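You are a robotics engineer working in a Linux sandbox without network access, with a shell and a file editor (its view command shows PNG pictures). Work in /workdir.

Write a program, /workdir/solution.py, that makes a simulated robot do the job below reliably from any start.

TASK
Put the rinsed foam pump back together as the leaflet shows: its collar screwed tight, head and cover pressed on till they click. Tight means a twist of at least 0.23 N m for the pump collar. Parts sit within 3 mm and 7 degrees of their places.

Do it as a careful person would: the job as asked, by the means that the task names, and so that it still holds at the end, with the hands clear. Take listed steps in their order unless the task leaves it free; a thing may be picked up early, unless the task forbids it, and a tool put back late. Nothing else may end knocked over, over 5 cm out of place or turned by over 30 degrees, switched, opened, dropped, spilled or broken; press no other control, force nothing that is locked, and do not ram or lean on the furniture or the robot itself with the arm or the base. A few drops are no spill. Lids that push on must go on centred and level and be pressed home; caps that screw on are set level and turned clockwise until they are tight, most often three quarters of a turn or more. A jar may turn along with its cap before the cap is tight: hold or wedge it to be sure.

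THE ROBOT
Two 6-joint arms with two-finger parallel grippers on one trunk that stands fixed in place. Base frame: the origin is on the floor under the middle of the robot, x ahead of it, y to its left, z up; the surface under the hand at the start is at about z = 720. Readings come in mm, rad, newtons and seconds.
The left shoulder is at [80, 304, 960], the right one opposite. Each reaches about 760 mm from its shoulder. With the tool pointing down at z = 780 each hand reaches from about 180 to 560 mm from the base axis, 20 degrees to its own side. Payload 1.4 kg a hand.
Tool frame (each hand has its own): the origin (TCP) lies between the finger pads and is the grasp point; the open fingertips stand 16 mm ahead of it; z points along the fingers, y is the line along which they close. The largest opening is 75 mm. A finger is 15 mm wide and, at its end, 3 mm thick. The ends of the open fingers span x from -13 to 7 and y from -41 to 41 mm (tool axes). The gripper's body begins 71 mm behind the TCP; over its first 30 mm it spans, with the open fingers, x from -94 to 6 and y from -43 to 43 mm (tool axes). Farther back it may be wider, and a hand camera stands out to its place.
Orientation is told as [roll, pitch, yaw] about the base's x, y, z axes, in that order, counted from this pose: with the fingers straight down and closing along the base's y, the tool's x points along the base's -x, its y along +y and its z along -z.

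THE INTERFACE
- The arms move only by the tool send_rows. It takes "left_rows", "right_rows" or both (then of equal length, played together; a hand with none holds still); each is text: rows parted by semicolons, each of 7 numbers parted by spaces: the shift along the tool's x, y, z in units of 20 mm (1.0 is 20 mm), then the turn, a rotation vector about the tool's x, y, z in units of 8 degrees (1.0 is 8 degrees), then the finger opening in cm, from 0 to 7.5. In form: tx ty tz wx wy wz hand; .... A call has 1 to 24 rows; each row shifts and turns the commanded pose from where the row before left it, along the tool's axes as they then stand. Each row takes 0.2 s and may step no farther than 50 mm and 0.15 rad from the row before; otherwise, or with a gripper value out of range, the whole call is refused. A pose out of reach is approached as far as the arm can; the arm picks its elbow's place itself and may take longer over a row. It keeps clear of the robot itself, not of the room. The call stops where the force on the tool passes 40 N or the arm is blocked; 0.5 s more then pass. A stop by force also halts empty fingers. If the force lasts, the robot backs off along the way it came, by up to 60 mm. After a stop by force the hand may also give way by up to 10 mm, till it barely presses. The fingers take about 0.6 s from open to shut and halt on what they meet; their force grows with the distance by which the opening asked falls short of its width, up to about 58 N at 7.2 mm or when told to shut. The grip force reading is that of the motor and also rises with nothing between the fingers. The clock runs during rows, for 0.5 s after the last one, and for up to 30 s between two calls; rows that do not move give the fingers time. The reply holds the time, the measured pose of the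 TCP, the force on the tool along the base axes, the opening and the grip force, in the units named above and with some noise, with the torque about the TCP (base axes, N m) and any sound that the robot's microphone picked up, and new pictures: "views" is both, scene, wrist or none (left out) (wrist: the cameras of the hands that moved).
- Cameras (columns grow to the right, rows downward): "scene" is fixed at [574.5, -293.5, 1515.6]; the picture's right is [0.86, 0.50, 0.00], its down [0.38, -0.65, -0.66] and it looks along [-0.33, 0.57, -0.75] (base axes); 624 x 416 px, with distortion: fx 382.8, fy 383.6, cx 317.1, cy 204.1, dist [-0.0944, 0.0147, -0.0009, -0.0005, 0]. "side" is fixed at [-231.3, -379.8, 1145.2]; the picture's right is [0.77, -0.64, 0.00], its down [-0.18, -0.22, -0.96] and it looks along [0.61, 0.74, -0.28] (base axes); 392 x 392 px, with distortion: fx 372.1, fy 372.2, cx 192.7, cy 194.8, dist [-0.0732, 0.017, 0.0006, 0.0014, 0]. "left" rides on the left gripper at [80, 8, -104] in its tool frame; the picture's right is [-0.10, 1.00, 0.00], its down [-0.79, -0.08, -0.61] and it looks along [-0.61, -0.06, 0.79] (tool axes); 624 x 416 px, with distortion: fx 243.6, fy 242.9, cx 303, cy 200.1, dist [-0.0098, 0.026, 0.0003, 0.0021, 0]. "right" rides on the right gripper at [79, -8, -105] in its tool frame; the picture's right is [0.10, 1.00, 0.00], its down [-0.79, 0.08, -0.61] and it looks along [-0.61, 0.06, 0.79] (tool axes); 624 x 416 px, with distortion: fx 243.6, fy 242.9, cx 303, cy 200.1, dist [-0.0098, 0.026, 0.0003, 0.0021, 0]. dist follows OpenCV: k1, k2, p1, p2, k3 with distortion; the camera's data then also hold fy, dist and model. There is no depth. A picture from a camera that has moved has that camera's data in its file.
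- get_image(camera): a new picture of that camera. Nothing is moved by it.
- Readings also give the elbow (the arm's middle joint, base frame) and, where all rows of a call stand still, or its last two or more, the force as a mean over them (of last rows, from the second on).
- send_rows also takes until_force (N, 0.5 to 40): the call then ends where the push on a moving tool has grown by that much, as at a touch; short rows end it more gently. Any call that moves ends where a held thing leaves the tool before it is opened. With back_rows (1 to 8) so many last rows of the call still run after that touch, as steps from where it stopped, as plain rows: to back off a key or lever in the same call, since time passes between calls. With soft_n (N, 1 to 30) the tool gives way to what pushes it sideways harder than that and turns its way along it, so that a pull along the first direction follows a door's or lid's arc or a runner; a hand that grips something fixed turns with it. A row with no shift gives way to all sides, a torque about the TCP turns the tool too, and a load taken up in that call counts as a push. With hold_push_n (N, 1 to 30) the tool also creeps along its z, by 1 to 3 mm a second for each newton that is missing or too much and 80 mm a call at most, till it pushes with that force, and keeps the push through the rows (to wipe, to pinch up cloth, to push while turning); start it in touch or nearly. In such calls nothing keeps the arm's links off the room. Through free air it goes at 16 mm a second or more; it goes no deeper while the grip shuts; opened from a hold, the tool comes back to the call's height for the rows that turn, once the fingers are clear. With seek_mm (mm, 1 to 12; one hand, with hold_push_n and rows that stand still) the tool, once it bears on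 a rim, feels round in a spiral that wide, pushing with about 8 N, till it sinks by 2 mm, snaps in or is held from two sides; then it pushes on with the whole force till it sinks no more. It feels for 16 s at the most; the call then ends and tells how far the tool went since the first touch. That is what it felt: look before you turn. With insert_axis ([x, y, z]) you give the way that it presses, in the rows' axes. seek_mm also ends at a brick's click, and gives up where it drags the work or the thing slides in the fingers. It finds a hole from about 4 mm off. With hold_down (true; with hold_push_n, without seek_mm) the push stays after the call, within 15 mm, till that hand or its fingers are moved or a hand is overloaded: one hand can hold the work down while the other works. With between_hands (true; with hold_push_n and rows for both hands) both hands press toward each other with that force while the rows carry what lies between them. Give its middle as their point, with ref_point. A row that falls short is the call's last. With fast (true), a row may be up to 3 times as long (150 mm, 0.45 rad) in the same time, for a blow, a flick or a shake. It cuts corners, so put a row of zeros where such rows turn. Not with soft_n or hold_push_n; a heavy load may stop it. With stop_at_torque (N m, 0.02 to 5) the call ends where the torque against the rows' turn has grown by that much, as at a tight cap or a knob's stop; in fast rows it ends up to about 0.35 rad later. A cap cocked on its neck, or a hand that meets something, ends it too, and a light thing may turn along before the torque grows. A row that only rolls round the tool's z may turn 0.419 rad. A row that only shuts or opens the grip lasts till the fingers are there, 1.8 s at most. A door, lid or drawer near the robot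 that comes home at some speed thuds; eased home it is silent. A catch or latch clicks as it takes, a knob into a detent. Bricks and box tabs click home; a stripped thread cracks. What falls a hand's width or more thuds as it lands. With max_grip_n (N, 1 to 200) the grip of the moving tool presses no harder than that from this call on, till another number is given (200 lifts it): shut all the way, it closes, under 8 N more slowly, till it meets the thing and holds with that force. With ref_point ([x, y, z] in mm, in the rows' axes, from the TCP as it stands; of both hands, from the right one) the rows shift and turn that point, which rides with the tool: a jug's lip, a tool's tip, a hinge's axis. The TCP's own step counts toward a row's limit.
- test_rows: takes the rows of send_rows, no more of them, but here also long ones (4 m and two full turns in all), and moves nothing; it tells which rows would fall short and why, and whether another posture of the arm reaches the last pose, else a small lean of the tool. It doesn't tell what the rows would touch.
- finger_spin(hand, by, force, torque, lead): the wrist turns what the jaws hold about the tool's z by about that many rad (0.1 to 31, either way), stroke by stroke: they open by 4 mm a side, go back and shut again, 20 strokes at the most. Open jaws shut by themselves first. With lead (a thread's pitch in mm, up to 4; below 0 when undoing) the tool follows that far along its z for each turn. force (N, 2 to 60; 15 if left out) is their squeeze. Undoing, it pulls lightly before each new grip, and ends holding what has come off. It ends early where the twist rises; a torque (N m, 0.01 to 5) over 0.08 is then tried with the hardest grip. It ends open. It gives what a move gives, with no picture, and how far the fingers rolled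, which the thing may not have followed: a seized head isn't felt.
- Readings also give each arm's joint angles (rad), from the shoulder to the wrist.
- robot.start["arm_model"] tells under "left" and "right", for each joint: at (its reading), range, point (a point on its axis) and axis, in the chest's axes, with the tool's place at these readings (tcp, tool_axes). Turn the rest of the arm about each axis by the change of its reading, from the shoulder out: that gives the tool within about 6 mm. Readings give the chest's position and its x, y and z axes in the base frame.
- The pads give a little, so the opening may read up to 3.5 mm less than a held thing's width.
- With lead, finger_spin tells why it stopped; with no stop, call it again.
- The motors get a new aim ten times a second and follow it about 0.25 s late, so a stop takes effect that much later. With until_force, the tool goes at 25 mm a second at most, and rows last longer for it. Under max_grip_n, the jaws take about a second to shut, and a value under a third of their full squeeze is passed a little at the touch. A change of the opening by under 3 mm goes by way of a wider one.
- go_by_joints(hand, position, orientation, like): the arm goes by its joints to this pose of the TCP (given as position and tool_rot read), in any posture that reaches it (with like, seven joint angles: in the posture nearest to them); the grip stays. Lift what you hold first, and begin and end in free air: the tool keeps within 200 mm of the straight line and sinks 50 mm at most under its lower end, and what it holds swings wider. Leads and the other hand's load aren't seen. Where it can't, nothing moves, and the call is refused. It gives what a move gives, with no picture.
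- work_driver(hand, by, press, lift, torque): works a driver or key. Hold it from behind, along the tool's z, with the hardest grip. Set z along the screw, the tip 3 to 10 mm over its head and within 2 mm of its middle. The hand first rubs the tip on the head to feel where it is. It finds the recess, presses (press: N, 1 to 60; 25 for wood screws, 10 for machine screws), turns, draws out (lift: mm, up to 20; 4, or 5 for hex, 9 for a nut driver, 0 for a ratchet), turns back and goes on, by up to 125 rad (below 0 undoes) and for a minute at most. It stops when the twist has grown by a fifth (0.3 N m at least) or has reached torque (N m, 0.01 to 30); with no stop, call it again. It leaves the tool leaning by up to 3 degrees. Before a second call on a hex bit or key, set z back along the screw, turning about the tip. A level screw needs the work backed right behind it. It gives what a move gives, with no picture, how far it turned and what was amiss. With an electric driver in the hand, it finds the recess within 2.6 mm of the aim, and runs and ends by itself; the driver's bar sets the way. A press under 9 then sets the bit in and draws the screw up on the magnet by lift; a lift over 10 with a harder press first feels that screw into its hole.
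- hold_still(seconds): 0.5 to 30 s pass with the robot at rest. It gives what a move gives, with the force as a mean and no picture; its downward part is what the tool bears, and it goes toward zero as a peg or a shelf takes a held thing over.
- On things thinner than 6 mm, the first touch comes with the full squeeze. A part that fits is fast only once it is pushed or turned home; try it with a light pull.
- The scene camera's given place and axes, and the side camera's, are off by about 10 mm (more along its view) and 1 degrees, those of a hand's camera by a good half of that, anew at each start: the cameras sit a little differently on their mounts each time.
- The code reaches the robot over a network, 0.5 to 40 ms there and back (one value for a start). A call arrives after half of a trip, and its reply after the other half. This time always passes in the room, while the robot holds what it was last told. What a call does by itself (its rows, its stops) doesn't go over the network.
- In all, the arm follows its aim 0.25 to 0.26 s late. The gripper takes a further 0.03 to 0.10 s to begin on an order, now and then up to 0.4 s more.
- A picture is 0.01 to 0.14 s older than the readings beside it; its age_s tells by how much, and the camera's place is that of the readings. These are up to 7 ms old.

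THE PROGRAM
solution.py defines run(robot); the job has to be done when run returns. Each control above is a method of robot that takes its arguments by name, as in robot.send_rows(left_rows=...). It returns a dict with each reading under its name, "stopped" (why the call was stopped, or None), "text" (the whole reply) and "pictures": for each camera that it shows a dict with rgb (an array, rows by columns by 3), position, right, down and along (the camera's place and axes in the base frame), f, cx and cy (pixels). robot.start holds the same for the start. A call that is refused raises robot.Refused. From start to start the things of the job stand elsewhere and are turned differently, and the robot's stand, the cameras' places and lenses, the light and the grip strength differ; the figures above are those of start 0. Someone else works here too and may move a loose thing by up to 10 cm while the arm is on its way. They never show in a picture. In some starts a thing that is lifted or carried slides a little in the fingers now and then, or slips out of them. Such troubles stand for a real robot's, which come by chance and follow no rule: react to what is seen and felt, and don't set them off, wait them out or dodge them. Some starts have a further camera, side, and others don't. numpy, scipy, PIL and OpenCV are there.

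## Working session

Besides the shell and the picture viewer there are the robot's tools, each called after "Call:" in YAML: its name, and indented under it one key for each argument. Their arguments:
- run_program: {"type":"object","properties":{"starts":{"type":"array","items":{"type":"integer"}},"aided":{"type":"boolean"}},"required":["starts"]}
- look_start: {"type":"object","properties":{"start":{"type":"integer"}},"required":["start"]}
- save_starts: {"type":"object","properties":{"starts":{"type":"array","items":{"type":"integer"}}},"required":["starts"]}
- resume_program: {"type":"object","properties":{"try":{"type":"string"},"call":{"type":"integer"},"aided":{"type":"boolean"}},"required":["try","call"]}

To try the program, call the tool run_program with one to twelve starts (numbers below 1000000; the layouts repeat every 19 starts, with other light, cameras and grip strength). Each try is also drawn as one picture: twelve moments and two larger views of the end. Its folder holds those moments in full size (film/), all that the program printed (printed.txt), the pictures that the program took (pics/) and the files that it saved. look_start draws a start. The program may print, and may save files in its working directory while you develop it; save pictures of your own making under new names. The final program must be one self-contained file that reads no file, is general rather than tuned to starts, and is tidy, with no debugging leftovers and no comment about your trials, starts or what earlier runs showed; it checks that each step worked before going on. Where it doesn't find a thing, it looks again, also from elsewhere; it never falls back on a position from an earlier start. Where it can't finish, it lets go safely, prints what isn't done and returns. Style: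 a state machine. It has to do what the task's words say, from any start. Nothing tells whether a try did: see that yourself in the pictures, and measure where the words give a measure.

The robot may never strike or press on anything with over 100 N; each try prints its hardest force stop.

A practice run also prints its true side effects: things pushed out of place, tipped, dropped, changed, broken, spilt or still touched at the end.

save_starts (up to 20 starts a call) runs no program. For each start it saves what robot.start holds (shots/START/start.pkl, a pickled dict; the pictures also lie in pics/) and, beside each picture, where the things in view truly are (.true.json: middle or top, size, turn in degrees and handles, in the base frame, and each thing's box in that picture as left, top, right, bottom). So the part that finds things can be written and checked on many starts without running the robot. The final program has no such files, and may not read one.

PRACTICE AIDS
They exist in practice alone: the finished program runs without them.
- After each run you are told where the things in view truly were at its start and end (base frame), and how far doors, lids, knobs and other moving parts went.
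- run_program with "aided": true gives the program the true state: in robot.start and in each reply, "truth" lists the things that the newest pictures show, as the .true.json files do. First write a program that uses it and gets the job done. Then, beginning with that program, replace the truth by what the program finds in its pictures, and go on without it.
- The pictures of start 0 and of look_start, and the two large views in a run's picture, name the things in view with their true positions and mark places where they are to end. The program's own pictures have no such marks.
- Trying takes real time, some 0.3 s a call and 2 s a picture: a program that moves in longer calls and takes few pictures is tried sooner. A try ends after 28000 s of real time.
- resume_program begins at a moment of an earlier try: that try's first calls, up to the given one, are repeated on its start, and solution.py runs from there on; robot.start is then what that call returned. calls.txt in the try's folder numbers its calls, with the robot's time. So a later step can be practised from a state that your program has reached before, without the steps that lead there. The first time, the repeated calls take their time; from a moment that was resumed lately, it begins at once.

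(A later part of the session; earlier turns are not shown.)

View /tmp/m.png

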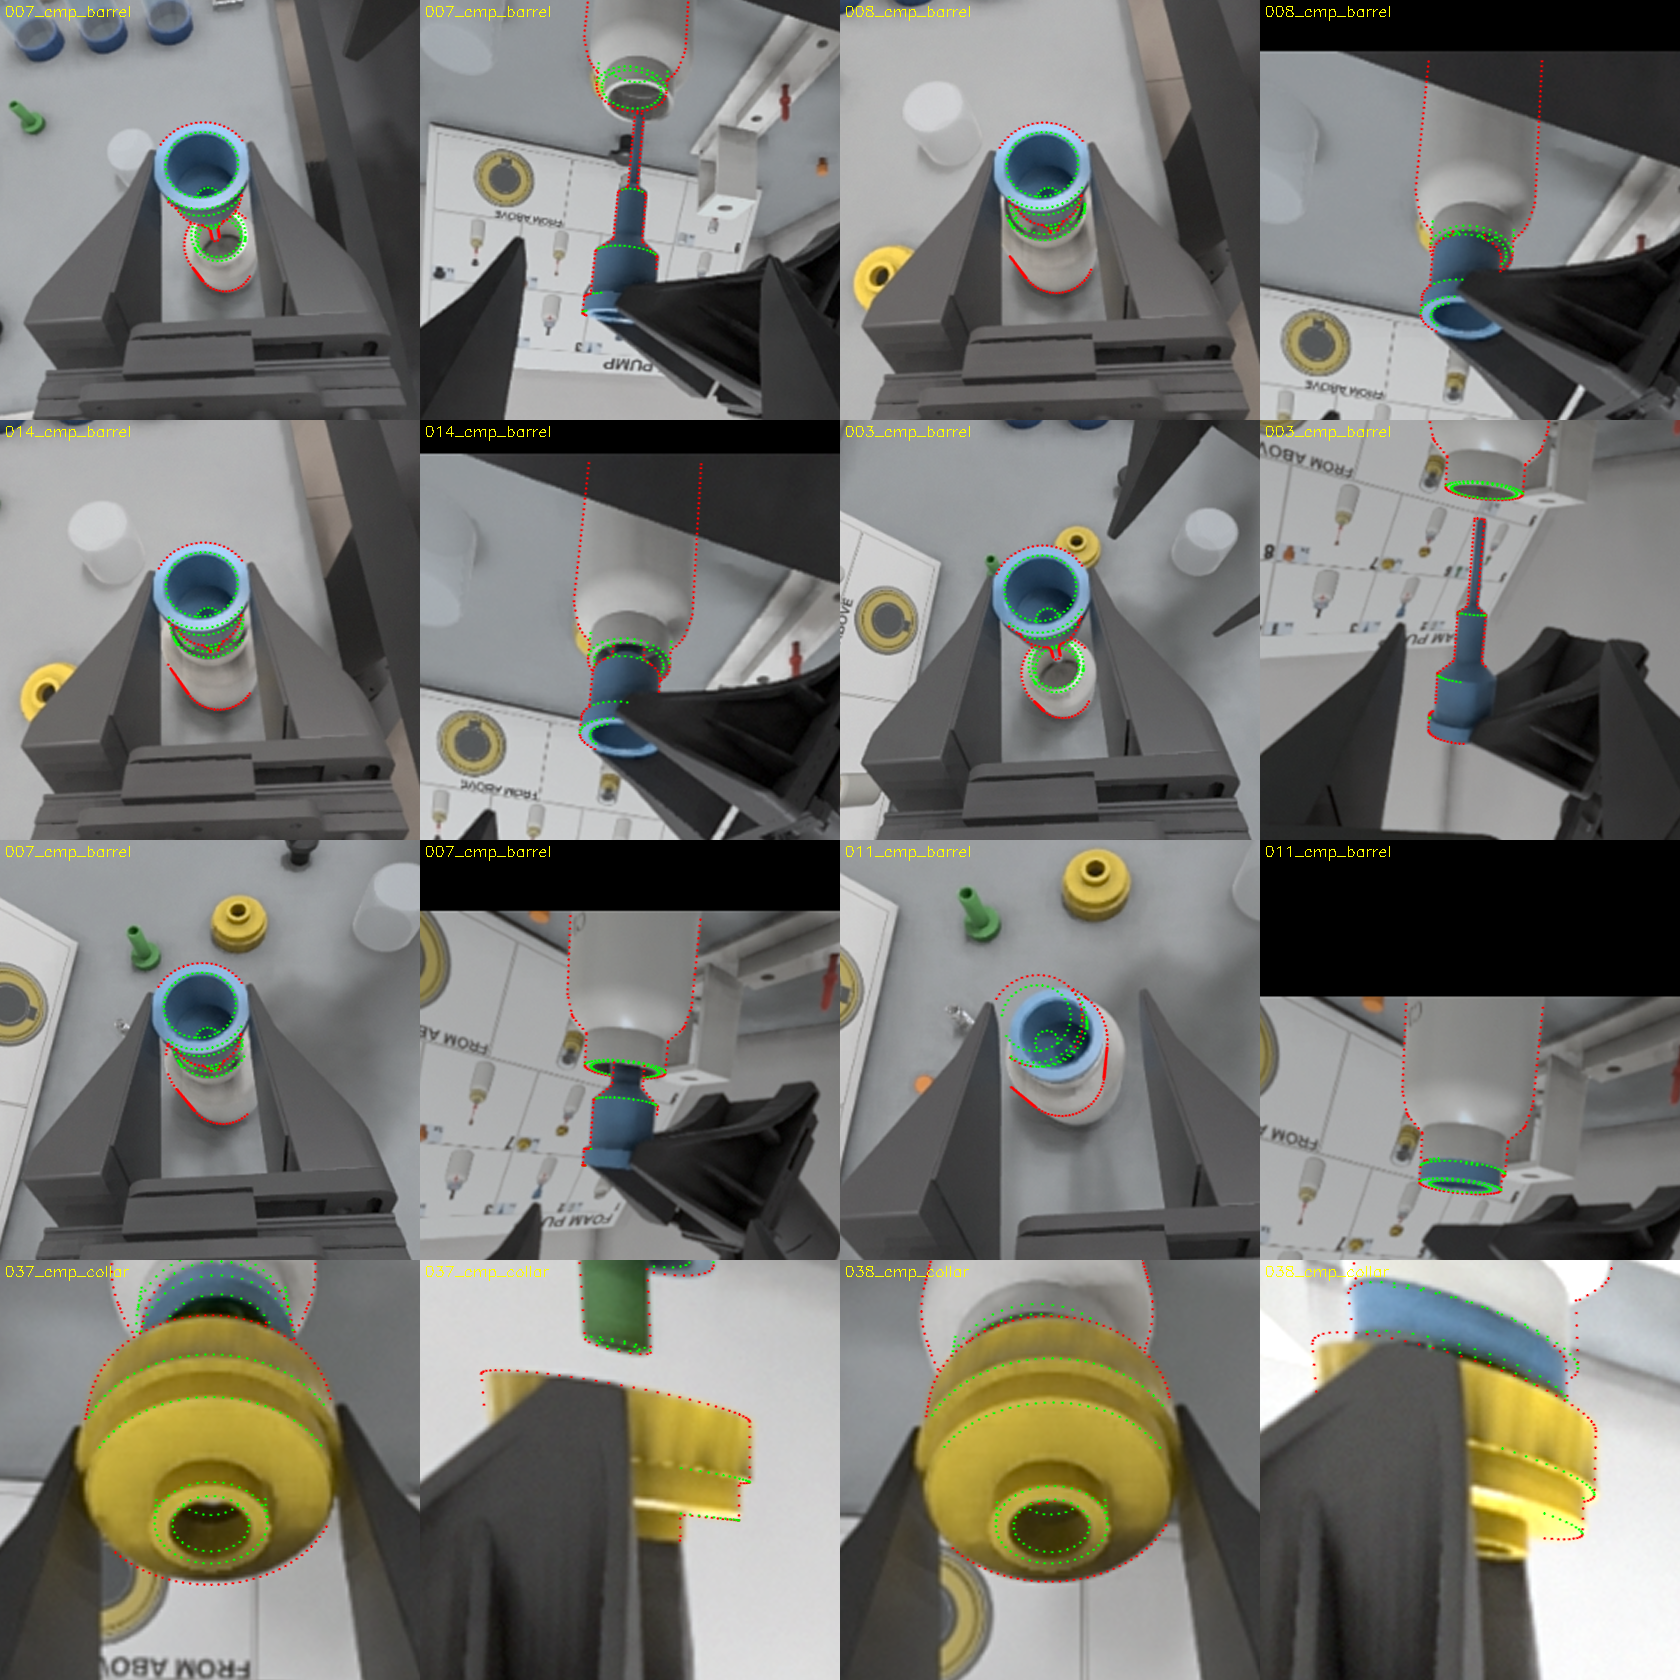

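```bash
cd /workdir; ls; ls dev dev/src; wc -l dev/src/*.py; cat solution.py | head -30; cat dev/devrun.py
```

```text
dev
pics
runs
shots
solution.py
start0
dev:
E.pkl
__pycache__
arm.py
base.py
both.sh
build.sh
cache.py
crop.py
devrun.py
dumps.py
ed.py
errfit.py
errfit2.py
errs.pkl
errs.py
exp_hold.py
fing.pkl
fingers.py
logrobot.py
mont.py
ov.py
phys.py
pump.py
reach.py
show.py
src
src_v1
surveys
t1.py
t_cmp.py
t_fine.py
t_fine2.py
t_fine3.py
t_grip.py
t_hold.py
t_look.py
t_ortho.py
t_plan.py
t_scene.py
t_survey.py
t_top.py
truth.py
vis.py

dev/src:
1_geometry.py
2_parts.py
3_vision.py
4_room.py
5_arm.py
6_plans.py
7_job.py
  190 dev/src/1_geometry.py
  163 dev/src/2_parts.py
  333 dev/src/3_vision.py
  232 dev/src/4_room.py
  228 dev/src/5_arm.py
  251 dev/src/6_plans.py
  574 dev/src/7_job.py
 1971 total
import sys,time,pickle; sys.path.insert(0,'/workdir/dev')
from pump import *
np.set_printoptions(suppress=True,linewidth=200,precision=2)
def run(robot):
    job=Job(robot); a,b=job.arms; res={}
    a.grip(0); b.park(); P=np.array([330,150,900.]); R=facing(-0.3); a.travel(P,R)
    def mode(name,d,n,signs,**kw):
        out=[a.reading()[0]]
        for s in signs:
            job.link.send(left_rows=';'.join([a.row(a.reading()[1].T@np.array(d)*s,np.zeros(3))]*n),**kw); out.append(a.reading()[0])
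        res[name]=D=np.diff(out,axis=0); print(name,'sd',D.std(0),'\n',D.T,flush=True)
    S=[1]*5+[-1]*5
    for st,n in ((0.04,20),(0.08,10),(0.16,5),(0.32,3),(0.1,1),(0.2,1)): mode('y %.2f x%d'%(st,n),(0,st,0),n,S)
    mode('x 0.04x20',(0.04,0,0),20,S)
    mode('z 0.08x24',(0,0,-0.08),24,S)
    mode('z 2x1',(0,0,-2),1,S)
    mode('z 0.4x5 until',(0,0,-0.4),5,S,until_force=20)
    mode('z 2x4',(0,0,-2),4,S)
"""Development wrapper: logs, overlays, truth."""
import os; os.environ['OMP_NUM_THREADS']=os.environ['OPENBLAS_NUM_THREADS']='1'
import re,time,pickle,traceback,cv2,numpy as np; cv2.setNumThreads(1)
import pump; from pump import *
np.set_printoptions(suppress=True,linewidth=200,precision=1)
STD=re.compile(r'^(time_s|left_|right_|chest|stops so far|left joints|right joints)')
G={'n':0,'pics':0,'T':{},'job':None,'k':0}
class Log:
    def __init__(s,robot): s.robot=robot; s.start=robot.start; s.Refused=robot.Refused
    def send_rows(s,**kw):
        r=s.robot.send_rows(**kw); G['n']+=1; G['pics']+=len(r.get('pictures') or {})
        if r.get('pictures') and 'truth' in r: G['T']={t['name'].split()[-1]:t for t in r['truth']}
        for l in r['text'].split('\n'):
            if l.strip() and not STD.match(l) and '.png' not in l and l!='taken': print('   [%d] %s'%(G['n'],l[:200]))
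        return r
def overlay(view,bodies,half=70,sc=4):
    im=(255*np.clip(view.rgb*0.55,0,1)**0.8).astype(np.uint8)[:,:,::-1].copy()
    c=view.project(bodies[-1].middle); half=int(max(half,1.0*243*bodies[-1].kind.height/norm(bodies[-1].middle-view.eye))); half=min(half,150); sc=420/(2*half)
    M=np.array([[sc,0,(half-c[0])*sc],[0,sc,(half-c[1])*sc]]); im=cv2.warpAffine(im,M,(420,420),flags=cv2.INTER_CUBIC)
    for b in bodies:
        p,_,o=view.edges_of(b); keep=view.shows(p)
        for x in bodies:
            if x is not b and keep.any(): keep[keep]=~view.covered(p[keep],x)
        for u,oo in zip(view.project(p[keep]),o[keep]): cv2.circle(im,tuple(np.round((M@np.r_[u,1])*8).astype(int)),5,(0,0,255) if oo.any() else (0,255,0),-1,cv2.LINE_AA,3)
    return im
def save(tag,im):
    os.makedirs('ov',exist_ok=True); G['k']+=1; name='%03d_%s'%(G['k'],tag); cv2.imwrite('ov/%s.jpg'%name,im); return name
def dump(name,**kw):
    job=G['job']; r=dict(job.link.reply); r['pictures']={k:{**p,'rgb':cv2.imencode('.png',p['rgb'])[1]} for k,p in r['pictures'].items()}
    B=lambda b:(b.kind.name,b.middle,b.axis,b.floor,b.score)
    kw={k:[B(b) for b in v] if isinstance(v,list) else v for k,v in kw.items()}
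    pickle.dump(dict(reply=r,arms=[(a.error,a.eye,a.eye_axes,[B(b) for b in a.load]) for a in job.arms],blocks=job.room.blocks,parts=[B(b) for b in job.room.parts.values()],pump=[k.name for k in job.pump],run_down=job.run_down,offsets=[a.offset for a in job.arms],T=G['T'],**kw),open('ov/%s.pkl'%name,'wb'))
def tr(name):
    t=G['T'].get(name); return t and np.array(t['centre'])
def trace(what,*a):
    job=G['job']
    if what!='steer' and G.get('steer'): print('    steer',' '.join(G.pop('steer')))
    if what in('pick','hold','seen'):
        view,seen,was=a; n=save(what+'_'+seen.kind.name,overlay(view,[seen])); dump(n,seen=[seen],was=[was],hand=view.arm.name)
        t=G['T'].get(seen.kind.name)
        print('  %s %s d%s s%.2f tilt%.0f'%(n,view.arm.name[0],seen.middle-was.middle,seen.score,np.degrees(angle_between(seen.axis,UP))),t and 'T%s %s'%(seen.middle-t['centre'],t['tilt']) or '')
    elif what=='compare':
        own,side,bodies=a; bs=[b.moved(own.shift) for b in bodies.values()]
        n=save('cmp_'+bs[-1].kind.name,np.hstack([overlay(own,bs),overlay(side,bs)])); dump(n,seen=bs,hand=own.arm.name,shifts=(own.shift,side.shift)); G['last']=n
    elif what=='aim':
        held,rec,bodies=a; kind=held.kind; t,b=tr(kind.name),tr(rec.kind.name) if tr(rec.kind.name) is not None else tr('bottle'); o=rec.at(rec.kind.height)-(SEAT[rec.kind]+rec.kind.height)*UP
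        print('  %s foot%.1f d%s tilt%.1f lift%.1f'%(G['last'],(held.at(0)-o)[2],(o-held.middle)[:2],np.degrees(angle_between(held.axis,UP)),job.height_error),' '.join('%s%.2f'%(k.name[:3],b.score) for k,b in bodies.items()),
              'T foot%.0f d%s tilt%s'%(t[2]-720-kind.height/2,(b-t)[:2],G['T'][kind.name]['tilt']) if t is not None and b is not None else '')
    elif what=='check':
        body,bodies=a; t=G['T'].get(body.kind.name)
        print('  %s CHECK tilt%.1f'%(G['last'],np.degrees(angle_between(body.axis,UP))),' '.join('%s %.1f/%.2f'%(k.name[:3],b.at(0)[2]+job.height_error-720-SEAT[k],b.score) for k,b in bodies.items()),t and 'T %.1f tilt%s'%(t['centre'][2]-720-body.kind.height/2-SEAT[body.kind],t['tilt']) or '')
    elif what=='steer': G.setdefault('steer',[]).append('%.1f/%.1f/%.0f'%(norm(a[0][:2]),-a[0][2],a[2]))
    elif what=='twist': print('  twist %.2f'%a[0],a[1].read('ft_torque')[2],a[2].read('ft_torque')[2],'yaw %.1f'%np.degrees(a[1].read('tool_rot')[2]))
    else: print(' ',what,*[np.round(x,2) if isinstance(x,(float,np.ndarray)) else x for x in a])
pump.trace=trace
def run(robot):
    import sys; out=sys.stdout; sys.stdout=open('log.txt','w',buffering=1)
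    t0=time.time(); job=G['job']=Job(Log(robot))
    for name in 'survey choose find_pump fetch put_down insert check screw unscrew tighten press recover finish give_up reseat stand_pump'.split():
        if hasattr(job,name):
            def wrap(f,name=name):
                def g():
                    if name!='choose': print('%s %s call%d pics%d real%.0f sim%.0f'%(name.upper(),job.kind and job.kind.name,G['n'],G['pics'],time.time()-t0,job.link.reply['time_s']),flush=True)
                    return f()
                return g
            setattr(job,name,wrap(getattr(job,name)))
    pump.MOST_SETBACKS=int(os.environ.get('MS',G.get('most',8)))
    try: job.run()
    except Exception: print(traceback.format_exc())
    print('END calls %d pics %d real %.0f cpu %.0f setbacks %d'%(G['n'],G['pics'],time.time()-t0,time.process_time(),job.setbacks))
    sys.stdout.close(); sys.stdout=out; L=open('log.txt').read().split('\n'); print('\n'.join([l[:110] for l in L if l.startswith(('setback','END','Not done','The pump','Traceback'))][-7:]))
```

```bash
cd /workdir/dev/src; cat 1_geometry.py 2_parts.py
```

```text
"""Puts a foam pump back together with two arms.

The hand cameras survey the table; the same pictures calibrate the soft arms. Each part is then
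picked, measured in the hand against the pump by both cameras, lowered in, and checked. Lengths are
in mm, angles in rad, and positions in the base frame unless a name says otherwise.
"""
from dataclasses import dataclass, replace
from itertools import islice, product

import cv2
import numpy as np
from scipy.optimize import least_squares
from scipy.sparse.csgraph import dijkstra
from scipy.spatial.distance import cdist
from scipy.spatial.transform import Rotation

TABLE = 720.0
UP = np.array([0.0, 0.0, 1.0])
DOWN = np.diag([-1.0, 1.0, -1.0])


class Setback(Exception):
    """A step did not work out; the state machine looks again and retries."""


# ---------------------------------------------------------------- geometry

def norm(v):
    return np.sqrt(np.einsum("...i,...i", v, v))


def unit(v):
    return v / np.maximum(norm(v), 1e-9)[..., None]


def turn(vector):
    return Rotation.from_rotvec(vector).as_matrix()


def turn_vector(matrix):
    return Rotation.from_matrix(matrix).as_rotvec()


def about(axis, angle):
    angle = np.asarray(angle, float)
    rot = np.zeros(angle.shape + (3, 3))
    i, j = (axis + 1) % 3, (axis + 2) % 3
    rot[..., axis, axis] = 1
    rot[..., i, i] = rot[..., j, j] = np.cos(angle)
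    rot[..., j, i], rot[..., i, j] = np.sin(angle), -np.sin(angle)
    return rot


def facing(yaw, lean=0.0, roll=0.0):
    """Tool axes with the fingers leaning from straight down toward the heading yaw."""
    return about(2, yaw) @ about(1, -np.asarray(lean)) @ about(0, roll) @ DOWN


def frame(axis):
    """Right-handed axes whose z is the given one; y is level, and the base's y where z is about plumb."""
    x = unit(np.cross([0, 1, 0] if abs(axis[2]) > 0.94 else np.cross(UP, axis), axis))
    return np.c_[x, np.cross(axis, x), axis]


def angle_between(a, b):
    return np.arctan2(norm(np.cross(a, b)), a @ b)


def swing_onto(a, b):
    """The shortest rotation that takes the direction a to b."""
    return turn(unit(np.cross(a, b)) * angle_between(a, b))


def circle(count):
    return np.arange(count) * 2 * np.pi / count


def grid(*axes):
    return np.stack(np.meshgrid(*axes, indexing="ij"), -1).reshape(-1, len(axes)).astype(float)


def span(half, step):
    return np.arange(-int(half / step), int(half / step) + 1) * step


# ---------------------------------------------------------------- the arm's build

JOINT_LOW = np.array([-2.5, -1.536, -1.536, -3.107, -1.536, -2.059])
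JOINT_HIGH = np.array([2.5, 2.059, 1.483, -0.035, 1.536, 2.059])
LINKS = np.array([264.0, np.hypot(245, 60), 74.0])
ELBOW_BEND = np.arctan2(245, 60)
TO_WRIST = np.array([-44.0, 0.0, -166.2])
FINGERTIP = 16.0
ERROR_SPREAD = np.repeat([4.0, 2.0, 10.0, 1.0], [6, 3, 3, 3])


def forward(base, q):
    """TCP, tool axes, and the places of shoulder, elbow and the two wrist joints."""
    pitch = np.cumsum(q[..., 1:4], -1) + [0, ELBOW_BEND, np.pi]
    zero = np.zeros(q.shape[:-1] + (1,))
    out = 20 + np.concatenate([zero, np.cumsum(LINKS * np.sin(pitch), -1)], -1)
    high = np.concatenate([zero, np.cumsum(LINKS * np.cos(pitch), -1)], -1)
    chain = base + np.stack([out * np.cos(q[..., :1]), out * np.sin(q[..., :1]), high], -1)
    rot = (about(2, q[..., 0]) @ about(1, pitch[..., 2] - np.pi)
           @ about(0, q[..., 4]) @ about(2, q[..., 5]) @ DOWN)
    return chain[..., 3, :] - rot @ TO_WRIST, rot, chain


def inverse(base, tcp, rot):
    wrist = tcp + rot @ TO_WRIST - base
    heading = np.arctan2(wrist[..., 1], wrist[..., 0])
    m = about(2, -heading) @ rot @ DOWN
    pitch = np.arctan2(m[..., 0, 2], m[..., 2, 2])
    out = norm(wrist[..., :2]) - 20 + LINKS[2] * np.sin(pitch)
    high = wrist[..., 2] + LINKS[2] * np.cos(pitch)
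    upper, fore = LINKS[:2]
    bend = np.arccos(np.clip((out ** 2 + high ** 2 - upper ** 2 - fore ** 2) / (2 * upper * fore), -1, 1))
    shoulder = np.arctan2(out, high) - np.arctan2(fore * np.sin(bend), upper + fore * np.cos(bend))
    elbow = bend - ELBOW_BEND
    return np.stack([heading, shoulder, elbow, pitch - shoulder - elbow,
                     -np.arcsin(np.clip(m[..., 1, 2], -1, 1)), np.arctan2(m[..., 1, 0], m[..., 1, 1])], -1)


def joint_room(q):
    """How far the joints are from their limits and the elbow from being stretched."""
    return np.minimum(np.minimum(q - JOINT_LOW, JOINT_HIGH - q).min(-1), q[..., 2] + ELBOW_BEND - 0.45)


def joint_error(error, q):
    """What the true joints differ from the read ones: six offsets and three sags, in 0.01 rad."""
    tcp, rot, chain = forward(np.zeros(3), q)
    weight = tcp + rot @ [-44, 0, -120]
    out = np.stack([np.cos(q[..., 0]), np.sin(q[..., 0]), 0 * q[..., 0]], -1)
    lever = ((weight[..., None, :] - chain[..., :3, :]) * out[..., None, :]).sum(-1) / 300
    change = np.zeros(q.shape) + error[:6]
    change[..., 1:4] += error[6:9] * (lever - [0.9, 0.5, 0])
    return change / 100


def finger_balls():
    """Balls (x, y, z, radius) that fill the finger on the tool's +y side when it is shut."""
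    balls = []
    for z in (13.5, 8, 1, -8, -19, -32, -47, -61):
        far = np.interp(z, [-62, -42, 16], [-94, -57, -6.5])
        radius = np.interp(z, [-53, -11, 16], [12.5, 3.7, 2.0])
        count = 2 + int((6.6 - far) / (2 * radius + 6))
        balls += [(x, radius, z, radius) for x in np.linspace(6.6 - radius, far + radius, count)]
    return np.array(balls)


FINGER_BALLS = finger_balls()
PALM_BALLS = np.vstack([np.c_[grid([-81, -56, -31, -6], [-31, 0, 31], [-86]), np.full(12, 17.0)],
                        [(-44, 0, -125, 40), (-44, 0, -160, 42)]])
CAMERA_BALLS = np.array([(86, 0, -113, 24), (50, 0, -125, 10), (20, 0, -130, 10)], float)

# The outlines of the two fingers as the left hand's camera sees them when they are shut.
FINGER_OUTLINES = np.array([
    [(6.88, -24.8, -59.48), (6.57, -25.04, -52.77), (6.62, -7.36, -10.89), (6.46, -2.81, 15.36),
     (6.75, -0.11, 16.69), (-6.76, 0.32, 15.32), (-56.66, -2.73, -41.62)],
    [(4.31, 24.9, -60.95), (5.98, 23.6, -48.44), (6.57, 7.35, -10.92), (6.44, 2.81, 15.36),
     (6.74, 0.16, 16.66), (-6.8, -0.34, 15.3), (-46.93, 1.91, -30.59)]])


def hand_balls(gap):
    """Groups of balls in tool axes: two fingers, the palm, the camera."""
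    finger = FINGER_BALLS + [0, gap / 2, 0, 0]
    return [finger, finger * [1, -1, 1, 1], PALM_BALLS, CAMERA_BALLS]


def link_balls(chain):
    """Balls along the upper arm, the forearm and the wrist, with the wrist's motor."""
    elbow, knuckle, wrist = chain[..., 1, :], chain[..., 2, :], chain[..., 3, :]
    along = unit(knuckle - elbow)
    level = unit((knuckle - chain[..., 0, :]) * [1, 1, 0])
    side = np.cross(UP, level)
    back = np.cross(along, side)
    motor = np.cross(unit(wrist - knuckle), side)
    centres = [chain[..., 0, :] * (1 - f) + elbow * f for f in (0.5, 0.75, 1)]
    centres += [elbow * (1 - f) + knuckle * f + back * 50 * (1 - f) for f in (0.15, 0.35, 0.55, 0.78, 1)]
    centres += [wrist, wrist + motor * 58]
    centres = np.stack(centres, -2)
    return np.concatenate([centres, np.full(centres.shape[:-1] + (1,), 44.0)], -1)


def carried(balls, tcp, rot):
    """Balls in tool axes, placed at one pose or at many."""
    centres = tcp[..., None, :] + balls[:, :3] @ np.swapaxes(rot, -1, -2)
    return np.concatenate([centres, np.broadcast_to(balls[:, 3:], centres.shape[:-1] + (1,))], -1)


# ---------------------------------------------------------------- the parts

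class Kind:
    """A part as a solid of revolution.

    The profile, (radius, height), runs from the foot up the outside and down the inside. The tint
    is the mix of red, green and blue in which the part is brighter than its surroundings (none for
    a part that is told by its fine texture), and contrast is by about how much at least. The part is
    held with squeeze newtons at the first of the heights pinches, and at any of them to be set down again.
    """

    def __init__(self, name, profile, tint, contrast, pinches=(0.0,), squeeze=0.0, clear=False):
        self.name, self.contrast, self.squeeze, self.clear = name, contrast, squeeze, clear
        self.pinches, self.pinch = pinches, pinches[0]
        self.profile = np.array(profile, float)
        self.tint = None if tint is None else np.array(tint, np.float32)
        self.radius, self.height = self.profile.max(0)
        section = np.zeros((int(self.height * 5) + 12, int(self.radius * 5) + 12), np.uint8)
        corners = self.profile - (self.profile[:, :1] == 0) * [1, 0]
        cv2.fillPoly(section, [np.round((corners * 5 + [0, 5]) * 16).astype(np.int32)], 1, shift=4)
        self.section = section > 0
        self.core = cv2.erode(section, np.ones((3, 3), np.uint8), borderType=cv2.BORDER_REPLICATE) > 0
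        self.field = cv2.distanceTransform(1 - np.pad(section, ((150, 150), (0, 150))), cv2.DIST_L2, 0) / 5
        self.known_edges = {}

    def width_at(self, height):
        return 2 * self.radius_at(height - 3, height + 3)

    def radius_at(self, low, high):
        rows = self.section[max(int(low * 5) + 5, 0):max(int(high * 5) + 6, 0)]
        return np.nonzero(rows.any(0))[0].max() / 5 if rows.any() else 0.0

    def distance(self, radial, height):
        cell = np.stack([height * 5 + 155, radial * 5], -1)
        inside = np.clip(cell, 0, np.array(self.field.shape) - 1)
        row, column = np.moveaxis(np.round(inside).astype(int), -1, 0)
        return np.hypot(self.field[row, column], norm(cell - inside) / 5)

    def hit(self, section, starts, ways, reach):
        points = starts[:, None] + reach[None, :, None] * ways[:, None]
        row = np.clip(np.round(points[..., 2] * 5 + 5).astype(int), 0, section.shape[0] - 1)
        column = np.minimum(np.round(norm(points[..., :2]) * 5).astype(int), section.shape[1] - 1)
        return section[row, column].any(1)

    def edges(self, eye):
        """Points, tangents and outward ways (zero off the outline) of the edges seen from eye."""
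        sight = eye - UP * self.height / 2
        key = (round(np.arctan2(sight[2], norm(sight[:2])) / 0.03), round(np.log(max(norm(sight), 60)) / 0.06))
        if key not in self.known_edges:
            rise, distance = key[0] * 0.03, np.exp(key[1] * 0.06)
            spot = distance * np.array([abs(np.cos(rise)), 0, np.sin(rise)]) + UP * self.height / 2
            self.known_edges[key] = self.trace_edges(spot, distance / 100)
        return self.known_edges[key] @ about(2, np.arctan2(eye[1], eye[0])).T

    def trace_edges(self, eye, step):
        def swept(pairs, angles):
            return np.stack(np.broadcast_arrays(pairs[..., 0] * np.cos(angles), pairs[..., 0] * np.sin(angles),
                                                pairs[..., 1]), -1)

        runs = np.diff(self.profile, axis=0)
        normals = unit(runs[:, ::-1] * [1, -1])
        found = []
        for k, (start, run, normal) in enumerate(zip(self.profile, runs, normals)):
            cosine = (start[0] - normal[1] * (eye[2] - start[1]) / max(normal[0], 1e-6)) / eye[0]
            if normal[0] > 1e-3 and abs(cosine) < 1:
                count = max(1, int(norm(run) / step))
                line = start + (np.arange(count)[:, None] + 0.5) / count * run
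                for angle in np.arccos(cosine) * np.array([[1], [-1]]) * np.ones(count):
                    found.append([swept(line, angle), swept(unit(run), angle), swept(normal, angle)])
            before = normals[k - 1]
            if k and start[0] > 0 and before[0] * normal[1] > before[1] * normal[0]:
                count = max(6, int(2 * np.pi * start[0] / step))
                angle = (np.arange(count) + 0.5) * 2 * np.pi / count
                ring = swept(start, angle)
                lit = [((eye - ring) * swept(n, angle)).sum(1) > 0 for n in (before, normal)]
                rim = lit[0] != lit[1]
                keep = rim | (lit[0] & lit[1] & (before @ normal < 0.8))
                tangent = swept(np.array([1.0, 0]), angle + np.pi / 2)
                found.append([ring[keep], tangent[keep], (swept(before + normal, angle) * rim[:, None])[keep]])
        points, tangents, normals = np.concatenate(found, 1)
        sight = unit(eye - points)
        reach = np.arange(0.8, np.hypot(self.height, 2 * self.radius), 0.8)
        outward = unit(np.cross(tangents, sight))
        outward *= np.sign((outward * normals).sum(1))[:, None]
        outward[self.hit(self.section, points + 0.8 * outward, sight, np.r_[-reach, reach])] = 0
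        return np.array([points, tangents, outward])[:, ~self.hit(self.core, points, sight, reach)]

    def rests(self):
        """Ways to lie on the table other than upright: the axis' slope and the middle's height."""
        hull = cv2.convexHull(np.vstack([self.profile, self.profile * [-1, 1]]).astype(np.float32))[:, 0]
        middle = np.array([0, self.height / 2])
        found = []
        for a, b in zip(hull, np.roll(hull, -1, 0)):
            inward = unit((b - a)[::-1] * [1, -1])
            inward *= np.sign(inward @ (middle - a))
            if norm(b - a) > 0.3 * self.height and inward[0] >= 0 and inward[1] < 0.9:
                found.append((np.arccos(np.clip(inward[1], -1, 1)), inward @ (middle - a)))
        return found


GREY = (0.33, 0.33, 0.33)
BOTTLE = Kind("bottle", [(0, 0), (27, 0), (29, 2), (29, 88), (26.8, 96), (19.5, 103), (19.5, 118), (16.6, 118),
                         (16.6, 100), (26, 88), (26, 3), (0, 3)], GREY, 0.1, pinches=(111, 75, 45), squeeze=30)
BARREL = Kind("barrel", [(0, 0), (2.5, 0), (2.5, 44), (7.5, 48), (7.5, 74), (16, 82), (16, 106), (19, 106), (19, 114),
                         (14.3, 114), (14.3, 83), (5.8, 75), (5.8, 50), (0, 50)], (-1, 0, 1), 0.15, pinches=(110, 88, 60), squeeze=35)
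SPRING = Kind("spring", [(0, 0), (4.9, 0), (4.9, 36), (0, 36)], None, 0.1, pinches=(32, 18), squeeze=10)
PIN = Kind("pin", [(0, 0), (0.8, 0), (2.5, 4.5), (2.5, 26), (4.8, 26), (4.8, 28.5), (2.5, 28.5), (2.5, 44), (1.5, 46), (0, 46)],
           (1, -0.5, -0.5), 0.15, pinches=(42, 14), squeeze=12)
PISTON = Kind("piston", [(0, 0), (13.5, 0), (13.5, 10), (6.2, 10), (6.2, 47.2), (4, 47.2), (4, 12), (0, 12)],
              (-0.5, 1, -0.5), 0.1, pinches=(38, 24), squeeze=35)
COLLAR = Kind("collar", [(20.5, 0), (25.4, 0), (25.4, 14.4), (23, 14.4), (23, 24), (10, 24), (10, 30.3), (6.8, 30.3),
                         (6.8, 20.5), (20.5, 20.5), (20.5, 0)], (0.5, 0.5, -1), 0.2, pinches=(9.5,), squeeze=35)
MESH = Kind("mesh", [(0, 0), (3.5, 0), (3.5, 10), (6, 10), (6, 20), (0, 20)], (1, 0, -1), 0.2, pinches=(18, 14), squeeze=20)
HEAD = Kind("head", [(6.3, 0), (9.2, 0), (9.2, 20), (15.5, 22), (15.5, 28), (14, 29.4), (0, 29.4), (0, 21), (6.3, 21),
                     (6.3, 0)], (-0.33, -0.33, -0.33), 0.15, pinches=(23,), squeeze=35)
COVER = Kind("cover", [(0, 0), (26, 0), (26, 52), (24, 54), (0, 54)], GREY, 0.03, pinches=(33, 20), squeeze=35, clear=True)
HOUSING = Kind("housing", [(0, 0), (29, 0), (29, 115), (22, 127), (0, 130)], (-1, 0, 1), 0.06, clear=True)

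# The leaflet's order, with the height of each part's foot over the table in the finished pump.
SEAT = {BOTTLE: 0.0, BARREL: 12.0, SPRING: 62.0, PIN: 72.0, PISTON: 100.5, COLLAR: 105.8, MESH: 138.0,
        HEAD: 137.0, COVER: 120.2}
PUMP_BELOW_MESH = tuple(SEAT)[:6]
HOLDER_PLATE, HOLDER_RAIL = 5.0, 20.0


@dataclass
class Body:
    """A part where it is believed to be. What lies under floor is hidden in something else."""
    kind: Kind
    middle: np.ndarray
    axis: np.ndarray
    floor: float = -np.inf
    score: float = 0.0

    def at(self, height):
        return self.middle + self.axis * (height - self.kind.height / 2)

    @property
    def upright(self):
        return self.axis[2] > 0.94

    def moved(self, shift, rot=np.eye(3)):
        return Body(self.kind, shift + rot @ self.middle, rot @ self.axis, score=self.score)

    def distance(self, points):
        offset = points - self.at(0)
        height = offset @ self.axis
        return self.kind.distance(norm(offset - height[..., None] * self.axis), height)

    def balls(self):
        """Small balls that trace the part's skin from inside."""
        found = []
        for height in np.linspace(2, self.kind.height - 2, 2 + int(self.kind.height / 12)):
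            radius = self.kind.radius_at(height - 2, height + 2)
            ring = about(2, circle(8 if radius > 8 else 1))[:, :, 0] @ frame(self.axis).T * (radius - 2) * (radius > 8)
            found += [np.r_[self.at(height) + spoke, 2.0] for spoke in ring]
        return np.array(found)


def standing(kind, xy, foot=0.0, floor=-np.inf):
    return Body(kind, np.array([xy[0], xy[1], TABLE + foot + kind.height / 2]), UP, TABLE + floor)
```

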